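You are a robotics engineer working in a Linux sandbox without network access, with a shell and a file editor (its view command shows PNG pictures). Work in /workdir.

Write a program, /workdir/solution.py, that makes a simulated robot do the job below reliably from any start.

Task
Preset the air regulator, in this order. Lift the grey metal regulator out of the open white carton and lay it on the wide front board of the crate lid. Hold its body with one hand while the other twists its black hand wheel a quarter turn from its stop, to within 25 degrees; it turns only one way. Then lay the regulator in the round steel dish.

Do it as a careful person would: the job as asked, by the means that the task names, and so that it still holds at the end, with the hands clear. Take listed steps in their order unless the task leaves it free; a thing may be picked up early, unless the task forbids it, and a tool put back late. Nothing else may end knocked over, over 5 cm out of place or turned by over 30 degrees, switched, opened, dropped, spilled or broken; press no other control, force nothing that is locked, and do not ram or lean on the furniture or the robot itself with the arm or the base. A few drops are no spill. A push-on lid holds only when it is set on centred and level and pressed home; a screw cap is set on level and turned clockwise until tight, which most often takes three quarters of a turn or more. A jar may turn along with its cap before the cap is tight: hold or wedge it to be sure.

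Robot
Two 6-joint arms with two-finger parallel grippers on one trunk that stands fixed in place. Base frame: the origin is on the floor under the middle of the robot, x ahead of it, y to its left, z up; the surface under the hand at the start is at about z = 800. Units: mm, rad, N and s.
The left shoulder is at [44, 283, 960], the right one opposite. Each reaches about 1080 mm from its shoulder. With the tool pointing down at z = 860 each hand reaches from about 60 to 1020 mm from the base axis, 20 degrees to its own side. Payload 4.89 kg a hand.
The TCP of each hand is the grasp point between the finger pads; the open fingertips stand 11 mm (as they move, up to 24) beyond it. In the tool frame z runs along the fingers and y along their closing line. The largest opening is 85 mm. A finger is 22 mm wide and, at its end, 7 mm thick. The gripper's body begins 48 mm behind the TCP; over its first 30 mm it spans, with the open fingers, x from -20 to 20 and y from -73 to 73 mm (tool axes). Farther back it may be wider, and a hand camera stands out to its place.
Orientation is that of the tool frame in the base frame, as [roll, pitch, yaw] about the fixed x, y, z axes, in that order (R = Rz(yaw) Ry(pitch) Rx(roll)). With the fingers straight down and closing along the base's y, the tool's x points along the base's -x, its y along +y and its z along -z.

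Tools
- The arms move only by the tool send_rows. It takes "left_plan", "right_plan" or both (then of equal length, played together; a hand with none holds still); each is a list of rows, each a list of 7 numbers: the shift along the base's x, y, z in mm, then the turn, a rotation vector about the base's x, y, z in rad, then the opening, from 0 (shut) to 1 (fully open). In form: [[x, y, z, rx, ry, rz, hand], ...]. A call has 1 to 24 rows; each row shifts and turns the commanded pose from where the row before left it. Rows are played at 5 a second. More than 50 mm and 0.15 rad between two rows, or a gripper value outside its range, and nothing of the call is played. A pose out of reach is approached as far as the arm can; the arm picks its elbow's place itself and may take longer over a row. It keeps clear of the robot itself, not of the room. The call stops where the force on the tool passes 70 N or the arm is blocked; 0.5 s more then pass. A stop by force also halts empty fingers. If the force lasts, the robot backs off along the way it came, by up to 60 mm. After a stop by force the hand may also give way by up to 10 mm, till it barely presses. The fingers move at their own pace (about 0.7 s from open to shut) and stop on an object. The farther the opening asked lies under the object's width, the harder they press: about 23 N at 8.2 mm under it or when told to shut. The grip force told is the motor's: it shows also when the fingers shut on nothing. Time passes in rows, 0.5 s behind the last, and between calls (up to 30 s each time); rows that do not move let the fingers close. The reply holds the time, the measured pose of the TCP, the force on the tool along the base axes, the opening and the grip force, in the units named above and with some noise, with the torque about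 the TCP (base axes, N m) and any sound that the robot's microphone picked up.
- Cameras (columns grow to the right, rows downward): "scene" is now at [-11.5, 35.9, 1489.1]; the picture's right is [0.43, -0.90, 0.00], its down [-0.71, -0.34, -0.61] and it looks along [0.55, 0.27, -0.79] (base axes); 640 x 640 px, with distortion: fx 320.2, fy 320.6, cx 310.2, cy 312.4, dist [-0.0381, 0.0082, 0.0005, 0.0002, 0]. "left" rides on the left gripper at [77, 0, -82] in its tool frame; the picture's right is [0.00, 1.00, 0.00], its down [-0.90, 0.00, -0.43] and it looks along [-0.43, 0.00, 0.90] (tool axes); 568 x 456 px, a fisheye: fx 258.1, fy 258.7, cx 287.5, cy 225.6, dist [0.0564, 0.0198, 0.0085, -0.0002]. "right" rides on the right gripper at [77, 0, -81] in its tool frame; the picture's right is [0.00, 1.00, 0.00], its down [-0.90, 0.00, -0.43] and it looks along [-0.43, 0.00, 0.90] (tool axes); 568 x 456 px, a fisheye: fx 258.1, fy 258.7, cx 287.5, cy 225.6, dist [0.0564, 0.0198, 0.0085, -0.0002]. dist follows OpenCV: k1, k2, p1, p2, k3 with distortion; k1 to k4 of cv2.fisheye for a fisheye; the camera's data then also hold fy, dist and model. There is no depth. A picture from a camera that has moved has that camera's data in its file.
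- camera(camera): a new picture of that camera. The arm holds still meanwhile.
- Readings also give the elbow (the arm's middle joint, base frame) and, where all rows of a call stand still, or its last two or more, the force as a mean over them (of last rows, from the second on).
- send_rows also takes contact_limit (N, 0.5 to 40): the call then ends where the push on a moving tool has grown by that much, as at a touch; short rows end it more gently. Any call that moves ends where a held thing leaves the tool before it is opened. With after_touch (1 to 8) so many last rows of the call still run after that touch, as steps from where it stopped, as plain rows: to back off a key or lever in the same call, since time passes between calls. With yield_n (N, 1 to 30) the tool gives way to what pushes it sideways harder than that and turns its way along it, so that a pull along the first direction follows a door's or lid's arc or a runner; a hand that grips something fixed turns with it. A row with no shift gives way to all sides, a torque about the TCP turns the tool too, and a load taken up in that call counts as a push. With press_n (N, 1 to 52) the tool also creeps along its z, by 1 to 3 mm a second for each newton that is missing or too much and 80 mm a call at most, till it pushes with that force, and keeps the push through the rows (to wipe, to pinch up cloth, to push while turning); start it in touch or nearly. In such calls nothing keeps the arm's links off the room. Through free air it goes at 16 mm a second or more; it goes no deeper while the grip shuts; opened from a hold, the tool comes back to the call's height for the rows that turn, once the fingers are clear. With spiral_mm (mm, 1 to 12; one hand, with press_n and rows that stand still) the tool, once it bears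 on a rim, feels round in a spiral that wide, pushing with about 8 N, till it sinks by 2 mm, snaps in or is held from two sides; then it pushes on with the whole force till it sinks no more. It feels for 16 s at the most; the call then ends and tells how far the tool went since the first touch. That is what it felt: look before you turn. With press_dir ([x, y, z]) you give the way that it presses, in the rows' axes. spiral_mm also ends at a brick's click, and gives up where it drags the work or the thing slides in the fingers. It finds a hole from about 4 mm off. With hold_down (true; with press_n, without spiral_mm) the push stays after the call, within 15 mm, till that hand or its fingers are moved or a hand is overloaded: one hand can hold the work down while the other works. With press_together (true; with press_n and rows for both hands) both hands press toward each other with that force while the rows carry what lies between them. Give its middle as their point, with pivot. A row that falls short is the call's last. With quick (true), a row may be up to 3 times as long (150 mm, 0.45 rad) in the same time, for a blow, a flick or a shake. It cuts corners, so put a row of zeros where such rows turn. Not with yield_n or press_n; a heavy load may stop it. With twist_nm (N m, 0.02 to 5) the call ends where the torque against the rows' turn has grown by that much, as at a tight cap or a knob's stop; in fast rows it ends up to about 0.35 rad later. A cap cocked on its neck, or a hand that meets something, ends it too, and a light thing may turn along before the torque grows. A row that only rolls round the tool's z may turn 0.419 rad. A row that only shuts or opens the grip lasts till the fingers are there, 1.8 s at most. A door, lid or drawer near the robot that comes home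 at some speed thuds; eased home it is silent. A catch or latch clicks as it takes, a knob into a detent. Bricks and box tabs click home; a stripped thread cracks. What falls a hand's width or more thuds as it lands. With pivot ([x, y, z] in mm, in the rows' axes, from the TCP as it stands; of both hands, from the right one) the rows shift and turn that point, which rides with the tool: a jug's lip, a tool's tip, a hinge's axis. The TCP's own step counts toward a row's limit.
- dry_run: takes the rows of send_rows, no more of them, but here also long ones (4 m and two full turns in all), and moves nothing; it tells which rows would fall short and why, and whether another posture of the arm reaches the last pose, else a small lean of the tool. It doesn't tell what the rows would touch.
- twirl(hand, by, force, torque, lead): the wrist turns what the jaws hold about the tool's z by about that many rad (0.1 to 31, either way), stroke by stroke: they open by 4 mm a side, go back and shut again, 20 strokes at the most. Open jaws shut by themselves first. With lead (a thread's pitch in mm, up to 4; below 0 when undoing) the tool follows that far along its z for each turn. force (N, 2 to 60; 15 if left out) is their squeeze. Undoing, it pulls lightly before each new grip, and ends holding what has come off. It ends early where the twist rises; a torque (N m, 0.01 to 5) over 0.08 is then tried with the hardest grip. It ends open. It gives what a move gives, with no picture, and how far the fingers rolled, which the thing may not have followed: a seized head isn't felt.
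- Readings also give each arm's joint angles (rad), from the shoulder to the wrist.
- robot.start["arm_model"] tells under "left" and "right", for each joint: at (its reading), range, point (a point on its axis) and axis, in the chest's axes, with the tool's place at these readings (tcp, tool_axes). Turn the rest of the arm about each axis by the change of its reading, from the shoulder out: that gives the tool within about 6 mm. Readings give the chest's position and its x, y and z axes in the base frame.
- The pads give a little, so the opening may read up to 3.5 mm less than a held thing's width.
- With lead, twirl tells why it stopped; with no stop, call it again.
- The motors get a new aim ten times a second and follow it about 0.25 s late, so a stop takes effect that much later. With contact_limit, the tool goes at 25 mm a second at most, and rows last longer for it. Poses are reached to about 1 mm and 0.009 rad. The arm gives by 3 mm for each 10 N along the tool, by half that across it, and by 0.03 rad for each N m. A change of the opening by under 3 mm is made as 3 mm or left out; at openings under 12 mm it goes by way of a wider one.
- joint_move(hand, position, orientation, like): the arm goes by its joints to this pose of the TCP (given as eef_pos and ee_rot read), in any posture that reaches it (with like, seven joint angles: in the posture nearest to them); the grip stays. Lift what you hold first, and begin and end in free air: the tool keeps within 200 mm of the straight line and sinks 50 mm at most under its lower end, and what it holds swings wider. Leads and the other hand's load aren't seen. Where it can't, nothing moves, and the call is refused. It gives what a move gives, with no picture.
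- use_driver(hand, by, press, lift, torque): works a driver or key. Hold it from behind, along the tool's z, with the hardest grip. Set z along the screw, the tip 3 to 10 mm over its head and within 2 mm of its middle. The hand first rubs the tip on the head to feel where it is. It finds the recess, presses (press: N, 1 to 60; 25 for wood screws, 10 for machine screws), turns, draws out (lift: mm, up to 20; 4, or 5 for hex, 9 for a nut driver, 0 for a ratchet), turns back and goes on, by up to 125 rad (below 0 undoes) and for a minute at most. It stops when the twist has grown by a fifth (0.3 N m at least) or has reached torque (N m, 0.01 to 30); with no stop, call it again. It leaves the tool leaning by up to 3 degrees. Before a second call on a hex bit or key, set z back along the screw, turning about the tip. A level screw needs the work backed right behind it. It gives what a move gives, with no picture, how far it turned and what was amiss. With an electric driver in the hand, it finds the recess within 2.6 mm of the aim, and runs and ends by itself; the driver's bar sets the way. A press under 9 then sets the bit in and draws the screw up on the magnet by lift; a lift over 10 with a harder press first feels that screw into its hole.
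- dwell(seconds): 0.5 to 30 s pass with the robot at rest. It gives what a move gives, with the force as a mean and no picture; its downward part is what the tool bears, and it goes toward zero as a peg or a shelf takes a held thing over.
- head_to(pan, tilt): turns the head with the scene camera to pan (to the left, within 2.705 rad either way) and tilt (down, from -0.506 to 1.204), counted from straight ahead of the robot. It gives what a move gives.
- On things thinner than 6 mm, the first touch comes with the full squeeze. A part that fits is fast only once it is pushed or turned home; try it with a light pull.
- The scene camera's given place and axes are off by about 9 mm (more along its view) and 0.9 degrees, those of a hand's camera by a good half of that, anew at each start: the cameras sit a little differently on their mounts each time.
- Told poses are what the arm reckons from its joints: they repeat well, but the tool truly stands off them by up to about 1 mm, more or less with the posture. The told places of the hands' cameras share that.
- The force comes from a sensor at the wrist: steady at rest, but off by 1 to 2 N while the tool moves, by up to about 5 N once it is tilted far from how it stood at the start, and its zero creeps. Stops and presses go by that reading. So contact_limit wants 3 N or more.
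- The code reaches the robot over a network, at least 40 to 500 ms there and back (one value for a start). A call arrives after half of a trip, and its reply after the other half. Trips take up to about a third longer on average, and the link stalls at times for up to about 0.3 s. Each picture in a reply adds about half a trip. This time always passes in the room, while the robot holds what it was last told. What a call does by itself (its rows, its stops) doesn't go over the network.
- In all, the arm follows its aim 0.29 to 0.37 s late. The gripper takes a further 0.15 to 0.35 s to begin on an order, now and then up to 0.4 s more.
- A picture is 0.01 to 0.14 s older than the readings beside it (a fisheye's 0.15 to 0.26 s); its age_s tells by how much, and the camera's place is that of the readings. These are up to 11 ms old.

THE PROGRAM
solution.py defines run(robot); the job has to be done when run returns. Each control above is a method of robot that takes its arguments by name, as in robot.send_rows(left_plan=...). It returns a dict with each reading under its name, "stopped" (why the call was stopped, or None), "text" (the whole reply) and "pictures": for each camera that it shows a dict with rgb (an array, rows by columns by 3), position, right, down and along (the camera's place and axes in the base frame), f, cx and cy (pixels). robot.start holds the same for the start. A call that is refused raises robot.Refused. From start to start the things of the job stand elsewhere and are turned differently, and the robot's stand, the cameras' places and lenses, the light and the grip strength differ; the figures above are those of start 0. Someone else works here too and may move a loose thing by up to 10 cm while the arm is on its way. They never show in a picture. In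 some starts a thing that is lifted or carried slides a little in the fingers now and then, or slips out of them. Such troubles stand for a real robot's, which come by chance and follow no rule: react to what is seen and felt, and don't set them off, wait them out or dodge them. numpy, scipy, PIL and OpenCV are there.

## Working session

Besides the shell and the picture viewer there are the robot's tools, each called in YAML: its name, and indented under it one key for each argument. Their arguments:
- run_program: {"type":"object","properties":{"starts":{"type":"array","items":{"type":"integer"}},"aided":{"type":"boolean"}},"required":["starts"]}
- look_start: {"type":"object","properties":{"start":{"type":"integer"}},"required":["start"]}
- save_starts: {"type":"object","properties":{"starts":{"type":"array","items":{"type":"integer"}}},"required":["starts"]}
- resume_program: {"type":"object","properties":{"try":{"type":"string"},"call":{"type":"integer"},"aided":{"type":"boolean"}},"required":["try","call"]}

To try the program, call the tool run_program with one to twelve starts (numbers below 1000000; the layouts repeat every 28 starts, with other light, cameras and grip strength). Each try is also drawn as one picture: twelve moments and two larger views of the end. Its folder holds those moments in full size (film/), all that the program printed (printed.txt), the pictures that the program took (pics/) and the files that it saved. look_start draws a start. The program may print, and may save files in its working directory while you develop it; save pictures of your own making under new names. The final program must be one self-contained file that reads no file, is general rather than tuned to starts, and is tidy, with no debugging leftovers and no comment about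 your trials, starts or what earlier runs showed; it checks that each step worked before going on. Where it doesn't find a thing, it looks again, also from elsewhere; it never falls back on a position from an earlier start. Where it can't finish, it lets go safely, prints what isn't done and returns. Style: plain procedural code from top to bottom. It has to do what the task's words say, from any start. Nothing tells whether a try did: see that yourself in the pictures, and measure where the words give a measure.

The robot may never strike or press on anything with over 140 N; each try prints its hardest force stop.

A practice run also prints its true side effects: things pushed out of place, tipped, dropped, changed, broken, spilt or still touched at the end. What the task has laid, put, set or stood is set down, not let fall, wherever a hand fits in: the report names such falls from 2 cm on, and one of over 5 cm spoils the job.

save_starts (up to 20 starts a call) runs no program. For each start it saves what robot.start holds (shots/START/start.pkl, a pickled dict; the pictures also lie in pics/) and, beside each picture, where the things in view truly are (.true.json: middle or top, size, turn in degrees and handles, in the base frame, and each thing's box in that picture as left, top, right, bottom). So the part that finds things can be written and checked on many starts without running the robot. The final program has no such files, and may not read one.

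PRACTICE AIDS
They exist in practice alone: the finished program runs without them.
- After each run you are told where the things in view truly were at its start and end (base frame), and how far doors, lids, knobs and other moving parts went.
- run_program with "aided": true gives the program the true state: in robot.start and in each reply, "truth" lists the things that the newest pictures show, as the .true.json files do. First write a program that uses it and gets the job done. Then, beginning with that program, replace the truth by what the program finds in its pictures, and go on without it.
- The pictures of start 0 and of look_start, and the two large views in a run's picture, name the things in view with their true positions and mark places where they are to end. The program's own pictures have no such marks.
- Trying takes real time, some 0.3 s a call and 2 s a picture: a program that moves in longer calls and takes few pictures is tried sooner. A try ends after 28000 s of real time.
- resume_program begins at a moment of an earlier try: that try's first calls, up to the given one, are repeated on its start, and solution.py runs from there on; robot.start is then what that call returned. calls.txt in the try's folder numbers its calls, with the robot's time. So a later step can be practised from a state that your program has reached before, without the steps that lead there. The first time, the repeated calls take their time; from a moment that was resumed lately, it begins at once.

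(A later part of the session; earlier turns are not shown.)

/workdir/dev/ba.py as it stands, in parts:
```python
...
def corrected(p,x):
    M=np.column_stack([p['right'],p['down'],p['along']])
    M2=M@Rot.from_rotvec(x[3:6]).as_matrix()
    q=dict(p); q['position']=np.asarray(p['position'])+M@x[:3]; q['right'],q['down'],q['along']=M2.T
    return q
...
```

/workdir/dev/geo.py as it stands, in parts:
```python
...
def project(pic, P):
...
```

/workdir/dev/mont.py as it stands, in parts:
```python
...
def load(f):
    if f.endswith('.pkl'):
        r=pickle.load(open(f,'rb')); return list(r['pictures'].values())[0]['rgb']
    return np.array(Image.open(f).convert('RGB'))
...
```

View /workdir/view/a.png

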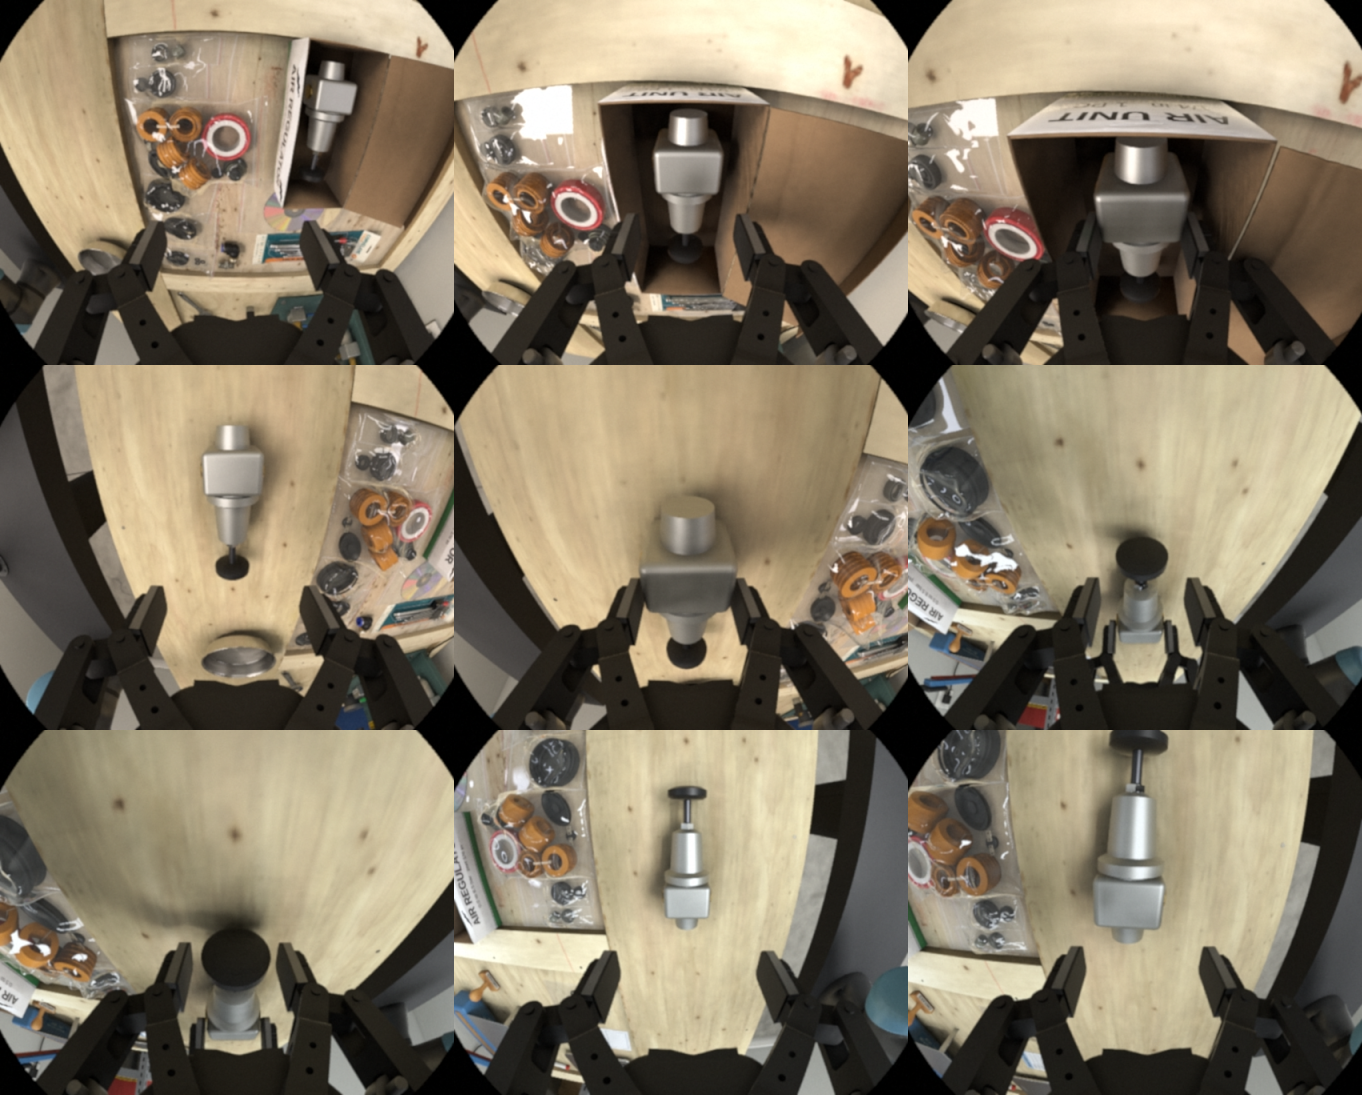

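```bash
cd /workdir/dev
cat > t.py <<'E'
from fitdims import *
D='../runs/004_start0/'
x=np.load('cal0b.npy')
p=lp(D+'v11.pkl'); q=corrected(p,x)
t=np.array([459.9,149.4,967.3]); R=Rot.from_euler('xyz',[-3.14,0.002,-3.14]).as_matrix()
print(R.T@(p['position']-t), R.T@(q['position']-t))
K=4
im=cv2.resize(gam(p['rgb'],0.5),None,fx=K,fy=K,interpolation=cv2.INTER_CUBIC)
for s in(-1,1):
    for xx in(-11,11):
        for yy in(42.6,50.1):
            for zz in np.linspace(11,-26,6):
                uv=project(q,t+R@[xx,s*yy,zz]); cv2.circle(im,tuple(((uv+.5)*K-.5).round().astype(int).tolist()),2,(255,0,0) if xx>0 else (0,255,0),-1)
im=im[260*K:456*K]
Image.fromarray(np.hstack([im[:,60*K:235*K],im[:,340*K:515*K]])).save('../view/a.png')
E
python3 t.py
```

```text
[ 76.33838715  -0.4074095  -81.15229304] [ 82.53712905  -3.44992115 -87.75864933]
```

View /workdir/view/a.png

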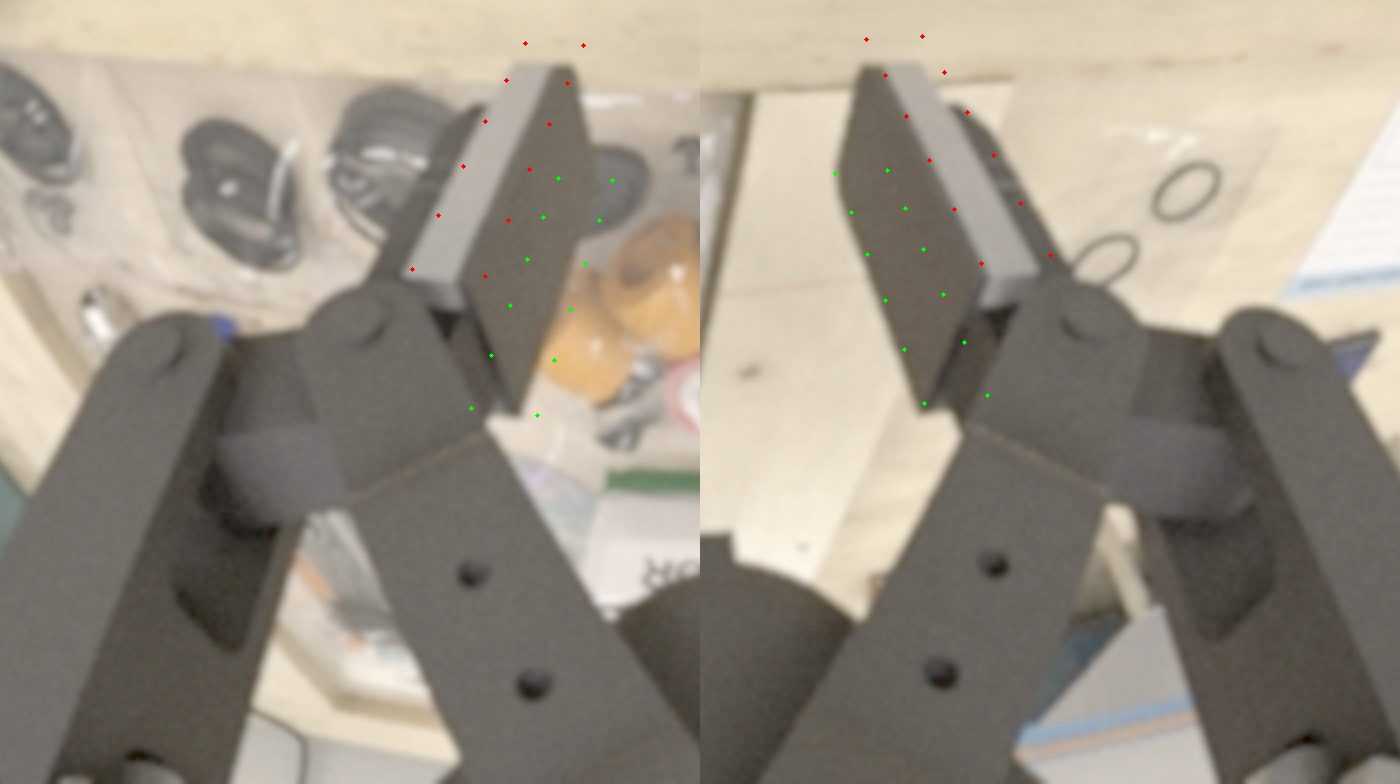

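```bash
cd /workdir/dev; cat > t.py <<'E'
from fitdims import *
acc=[]
for s in range(20):
    d=pickle.load(open(f'../shots/{s}/start.pkl','rb'))
    o=[]
    for h in('left','right'):
        p=d['pictures'][h]; t=np.array(d[h+'_eef_pos']); R=Rot.from_euler('xyz',d[h+'_ee_rot']).as_matrix()
        o+=[(R.T@(p['position']-t)).round(1),(R.T@p['along']).round(3),p['f'],p['cx'],p['cy'],d[h+'_width']]
        acc.append(p['rgb'])
    if s<8: print(s,*o,p['dist'],p['rgb'].shape)
Image.fromarray(np.vstack([np.hstack([gam(a[250:],0.7) for a in acc[i:i+3]]) for i in range(0,15,3)])).resize((1420,858)).save('../view/a.png')
E
python3 t.py
```

```text
0 [ 77.   -0.4 -80.8] [-0.431 -0.002  0.902] 258.1 287.5 225.6 85.2 [ 76.9  -0.1 -82.3] [-0.432 -0.001  0.902] 258.1 287.5 225.6 85.2 [ 0.0564  0.0198  0.0085 -0.0002] (456, 568, 3)
1 [ 77.    0.5 -80.7] [-0.43  -0.001  0.903] 258.1 287.5 225.6 85.3 [ 76.9   0.3 -82.2] [-0.43   0.     0.903] 258.1 287.5 225.6 85.3 [ 0.0564  0.0198  0.0085 -0.0002] (456, 568, 3)
2 [ 76.6   0.3 -80.6] [-0.43  -0.001  0.903] 258.1 287.5 225.6 85.0 [ 76.9   0.  -82.4] [-0.431 -0.001  0.902] 258.1 287.5 225.6 85.0 [ 0.0564  0.0198  0.0085 -0.0002] (456, 568, 3)
3 [ 77.4  -0.3 -80.4] [-0.43  -0.001  0.903] 258.1 287.5 225.6 85.2 [ 75.2  -0.2 -78.6] [-0.43  -0.     0.903] 258.1 287.5 225.6 85.2 [ 0.0564  0.0198  0.0085 -0.0002] (456, 568, 3)
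4 [ 76.3   0.4 -80. ] [-0.43  -0.001  0.903] 258.1 287.5 225.6 85.1 [ 76.8   0.1 -82.4] [-0.431 -0.001  0.903] 258.1 287.5 225.6 85.1 [ 0.0564  0.0198  0.0085 -0.0002] (456, 568, 3)
5 [ 77.2   0.3 -80.5] [-0.431  0.002  0.902] 258.1 287.5 225.6 85.1 [ 77.2   0.2 -82.3] [-0.431  0.002  0.902] 258.1 287.5 225.6 85.1 [ 0.0564  0.0198  0.0085 -0.0002] (456, 568, 3)
6 [ 77.2   0.3 -80.3] [-0.43  -0.     0.903] 258.1 287.5 225.6 85.1 [ 76.9   0.2 -82.1] [-0.43   0.     0.903] 258.1 287.5 225.6 85.1 [ 0.0564  0.0198  0.0085 -0.0002] (456, 568, 3)
7 [ 76.6   0.3 -80. ] [-0.429  0.001  0.903] 258.1 287.5 225.6 85.1 [ 76.9   0.2 -82.6] [-0.43   0.     0.903] 258.1 287.5 225.6 85.1 [ 0.0564  0.0198  0.0085 -0.0002] (456, 568, 3)
```

View /workdir/view/a.png

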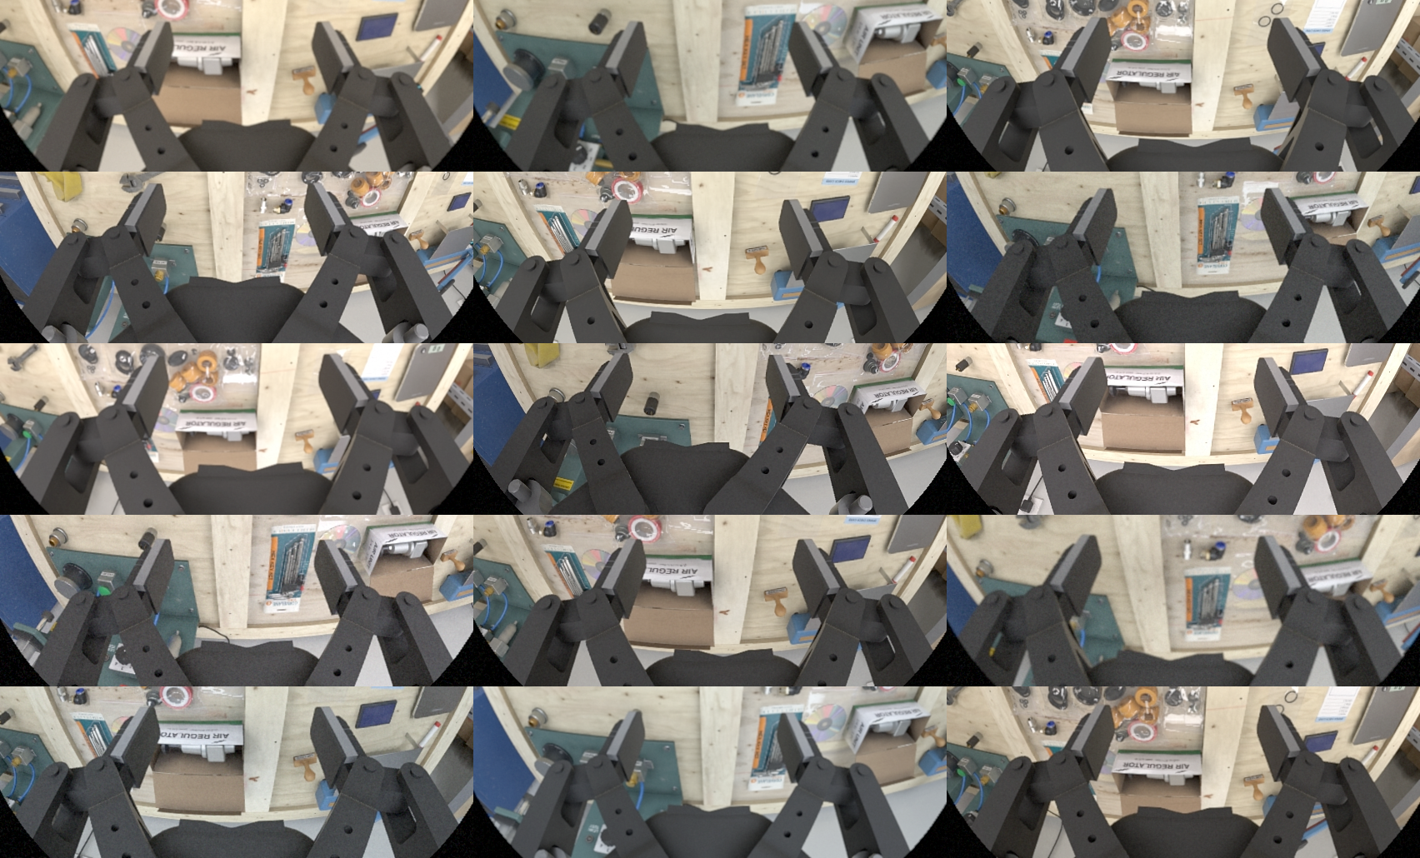

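```bash
cd /workdir/dev; cat > t.py <<'E'
from fitdims import *
D='../runs/004_start0/'
p=lp(D+'v11.pkl')
K=5
im=cv2.resize(gam(p['rgb'],0.5),None,fx=K,fy=K,interpolation=cv2.INTER_CUBIC)[265*K:456*K,270*K:550*K].copy()
for x in range(270,550,10):
    for y in range(270,456,10):
        cv2.circle(im,(int((x-270+.5)*K),int((y-265+.5)*K)),1,(255,0,0),-1)
    if x%20==0: cv2.putText(im,str(x),((x-270)*K-12,12),0,0.4,(0,0,255),1)
for y in range(280,456,20): cv2.putText(im,str(y),(0,(y-265)*K+6),0,0.4,(0,0,255),1)
Image.fromarray(im).save('../view/a.png')
E
python3 t.py
```

```text
(no output)
```

View /workdir/view/a.png

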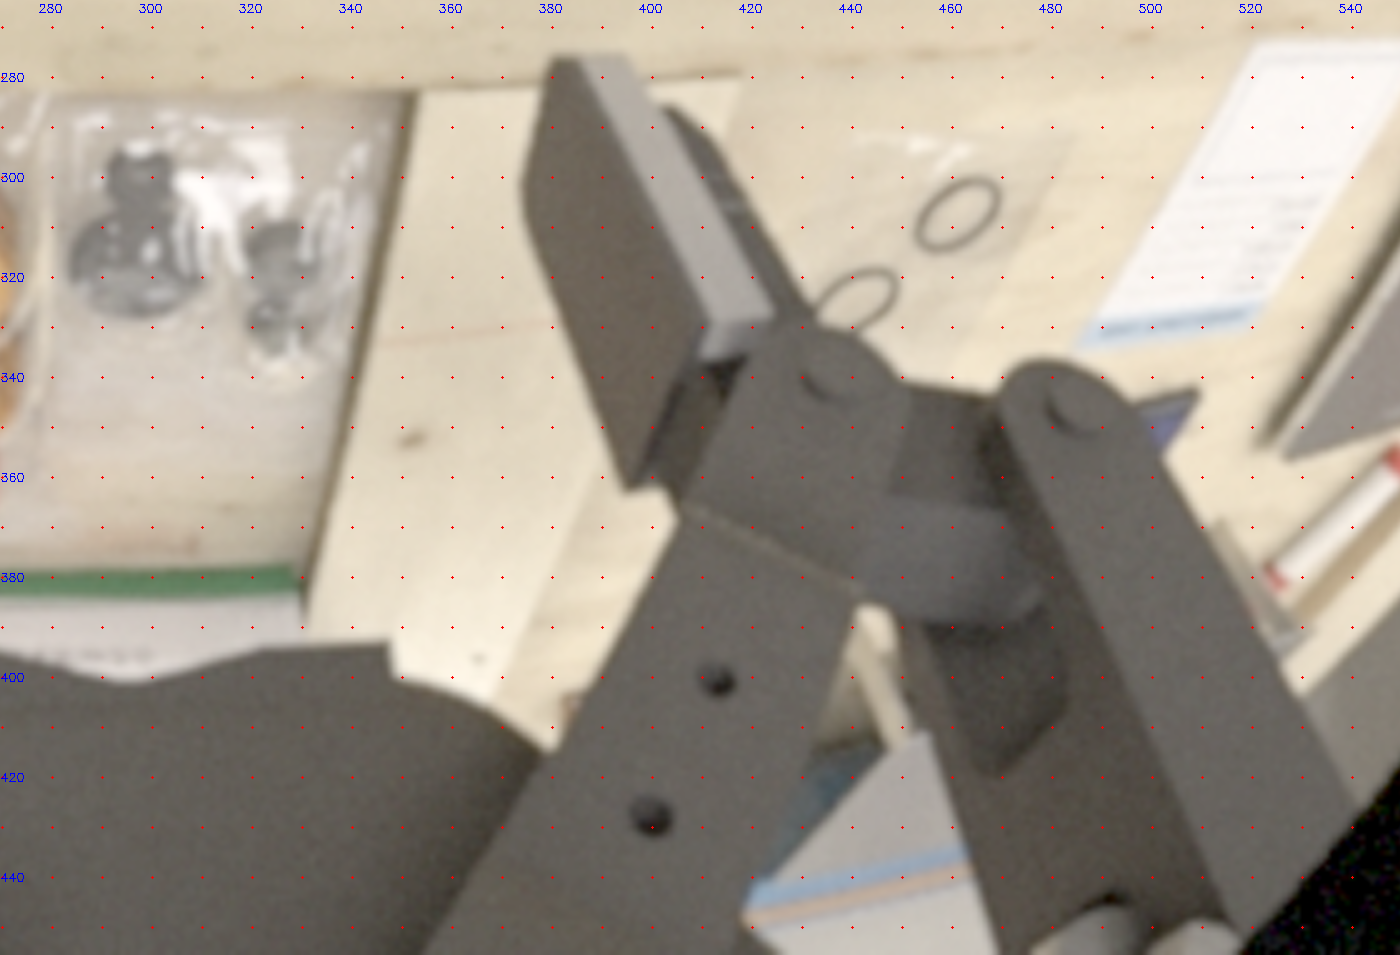

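```bash
cd /workdir/dev; cat > fingers.py <<'E'
from fitdims import *
def sample(img,uv):
    uv=uv.astype(np.float32); return cv2.remap(img,uv[...,0],uv[...,1],cv2.INTER_LINEAR,borderMode=cv2.BORDER_REPLICATE)
def tool_pic(p,t,R):
    q=dict(p); q['position']=R.T@(p['position']-t)
    for k in('right','down','along'): q[k]=R.T@p[k]
    return q
p=lp('../runs/004_start0/v11.pkl')
q=tool_pic(corrected(p,np.array([-2.2,-3.5,-6.5,np.radians(-.37),np.radians(.24),0])),np.array([459.9,149.4,967.3]),Rot.from_euler('xyz',[-3.14,0.002,-3.14]).as_matrix())
def bp(uv,ax,val):
    d=ray(q,uv)[0]; return q['position']+d*(val-q['position'][ax])/d[ax]
seg=[((301,400.3),(317,395.3),2,-48),((325,394.2),(344,393.3),2,-48),((386,405),(403,374),0,19.5),((392,354),(377,315),0,-11),((375,297),(379,280),2,11),
 ((382,275.7),(393,275.3),0,10),((414,295),(429,321),0,7),((454,341.4),(466,343.4),0,7),((476,336.6),(484,336.6),0,13.5),((501,353),(522,391),0,13.5)]
S0=np.array([[bp(a,ax,v),bp(b,ax,v)] for a,b,ax,v in seg]); N=[4,4,8,10,6,5,8,4,3,8]
def model(S):
    P=np.vstack([a+(b-a)*np.linspace(0,1,n)[:,None] for (a,b),n in zip(S,N)]); T=np.vstack([np.tile((b-a)/np.linalg.norm(b-a),(n,1)) for (a,b),n in zip(S,N)])
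    m=np.array([1,-1,1]); return np.vstack([P,P*m]),np.vstack([T,-T*m])
def normals(q,P,T):
    uv=project(q,P); t=project(q,P+.1*T)-uv; t/=np.linalg.norm(t,axis=-1,keepdims=True); return uv,np.stack([t[...,1],-t[...,0]],-1)
def measure(q,g,S,reach):
    uv,n=normals(q,*model(S)); s=np.arange(-reach,reach+.01,.25)
    pr=sample(g,uv[:,None]+s[None,:,None]*n[:,None]); G=np.gradient(cv2.GaussianBlur(pr,(0,0),sigmaX=2.5,sigmaY=.01),axis=1)*4
    k=G.argmax(1); w=(G.max(1)>8)&(k>0)&(k<len(s)-1)
    return uv+s[k][:,None]*n,n,w
def coarse(q,g,S):
    P,T=model(S); uv,n=normals(q,P,T); r=np.arange(-16,17,1.5); D=np.stack(np.meshgrid(r,r,r),-1).reshape(-1,3)
    U=project(q,P[None]+D[:,None]); gb=cv2.GaussianBlur(g,(0,0),1.5)
    sc=np.clip(sample(gb,U+3*n)-sample(gb,U-3*n),-40,40).mean(1); d=D[sc.argmax()]
    return np.r_[-np.array([q['right'],q['down'],q['along']])@d,0,0,0]
if __name__=='__main__':
    print(S0.round(1).reshape(-1,6))
    Q=[]
    for s in range(20):
        d=pickle.load(open(f'../shots/{s}/start.pkl','rb'))
        for h in('left','right'):
            Q.append(tool_pic(d['pictures'][h],np.array(d[h+'_eef_pos']),Rot.from_euler('xyz',d[h+'_ee_rot']).as_matrix()))
    G=[q['rgb'].max(2).astype(np.float32) for q in Q]
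    S=S0.copy(); X=np.array([coarse(q,g,S) for q,g in zip(Q,G)])
    sig=np.array([6,6,8,.006,.006,.006])
    from scipy.sparse import lil_matrix
    for it in range(5):
        obs=[measure(corrected(q,x),g,S,5 if it<2 else 3) for q,x,g in zip(Q,X,G)]
        def res(v):
            S=v[:S0.size].reshape(S0.shape); X=v[S0.size:].reshape(-1,6); P,T=model(S); out=[]
            for q,x,(m,n,w) in zip(Q,X,obs):
                e=((project(corrected(q,x),P)-m)*n).sum(1)*w; out+= [np.sign(e)*np.sqrt(np.log1p((e/.6)**2)),x/sig]
            d=S0[:,1]-S0[:,0]; d/=np.linalg.norm(d,axis=1,keepdims=True)
            out+=[((S-S0)/4).ravel(),((S-S0)*d[:,None]).sum(2).ravel()*3,(S[3,:,1]-42.6)*10,(S[4,:,1]-42.6)*10,(S[3,:,0]+11)*3,(S[4,:,2]-11)*3]
            return np.concatenate(out)
        v=np.r_[S.ravel(),X.ravel()]; m=len(res(v)); per=len(obs[0][0])+6
        sp=lil_matrix((m,len(v)),dtype=int); sp[:,:S0.size]=1
        for i in range(len(Q)): sp[i*per:(i+1)*per,S0.size+6*i:S0.size+6*i+6]=1
        r=least_squares(res,v,jac_sparsity=sp,x_scale=np.r_[np.ones(S0.size),np.tile([1,1,1,.008,.008,.008],len(Q))],max_nfev=12)
        S=r.x[:S0.size].reshape(S0.shape); X=r.x[S0.size:].reshape(-1,6)
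        E=np.array([((project(corrected(q,x),model(S)[0])-m)*n).sum(1) for q,x,(m,n,w) in zip(Q,X,obs)])
        print(it,np.median(abs(E)),X[:,:3].mean(0).round(2),X[:,:3].std(0).round(2),np.degrees(X[:,3:]).mean(0).round(2),np.degrees(X[:,3:]).std(0).round(2))
    print(S.round(1).reshape(-1,6)); print(X[0,:3],np.degrees(X[0,3:])); print(abs(X[:,:3]).max(0)); np.save('fing.npy',S)
E
time python3 fingers.py
```

```text
[[  7.4   1.7 -48.   10.3   6.2 -48. ]
 [ 10.8   8.5 -48.   10.6  14.  -48. ]
 [ 19.5  22.  -57.   19.5  29.3 -48.7]
 [-11.   43.3 -20.1 -11.   43.1   4.4]
 [ -4.6  42.7  11.    6.4  42.6  11. ]
 [ 10.   43.    9.6  10.   48.7   9.5]
 [  7.   55.8  -2.2   7.   55.7 -18.9]
 [  7.   61.4 -30.8   7.   66.  -32.7]
 [ 13.5  66.1 -35.1  13.5  69.5 -35.7]
 [ 13.5  71.7 -44.   13.5  69.5 -59.1]]
0 0.17856887442723818 [0.17 0.08 0.34] [2.97 2.92 6.61] [-0.    0.09  0.03] [0.24 0.39 0.32]
1 0.1723772028128669 [0.13 0.07 0.35] [3.   2.93 6.59] [-0.    0.1   0.02] [0.25 0.39 0.32]
2 0.18878622625872887 [0.13 0.06 0.33] [3.01 2.92 6.6 ] [-0.    0.1   0.02] [0.25 0.39 0.33]
3 0.20764273252941415 [0.11 0.07 0.34] [3.01 2.92 6.6 ] [-0.    0.11  0.02] [0.25 0.39 0.33]
4 0.21159622313262919 [0.11 0.07 0.34] [3.02 2.93 6.6 ] [-0.    0.11  0.02] [0.25 0.39 0.33]
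[[ 10.1  -0.1 -50.4   9.9   6.5 -48.7]
 [  9.9   8.4 -48.2   9.9  14.  -48.2]
 [ 17.   22.3 -57.3  16.7  29.5 -48.8]
 [-11.   42.6 -20.1 -10.9  42.6   4.4]
 [ -4.6  42.6  11.    6.4  42.6  11. ]
 [ 10.3  43.    8.4  10.6  48.7   8.2]
 [  7.   55.9  -2.2   6.8  56.1 -18.9]
 [  7.   61.3 -31.1   6.9  66.  -32.8]
 [ 12.2  66.1 -34.7  12.2  69.6 -34.8]
 [ 11.8  73.6 -44.3  11.6  71.8 -59.4]]
[-2.3108699  -2.37074399 -7.33874535] [-0.27293806  0.34842779 -0.19675048]
[ 9.70155522  6.85132372 15.5856263 ]
real	0m13.329s
user	0m12.943s
sys	0m0.728s
```

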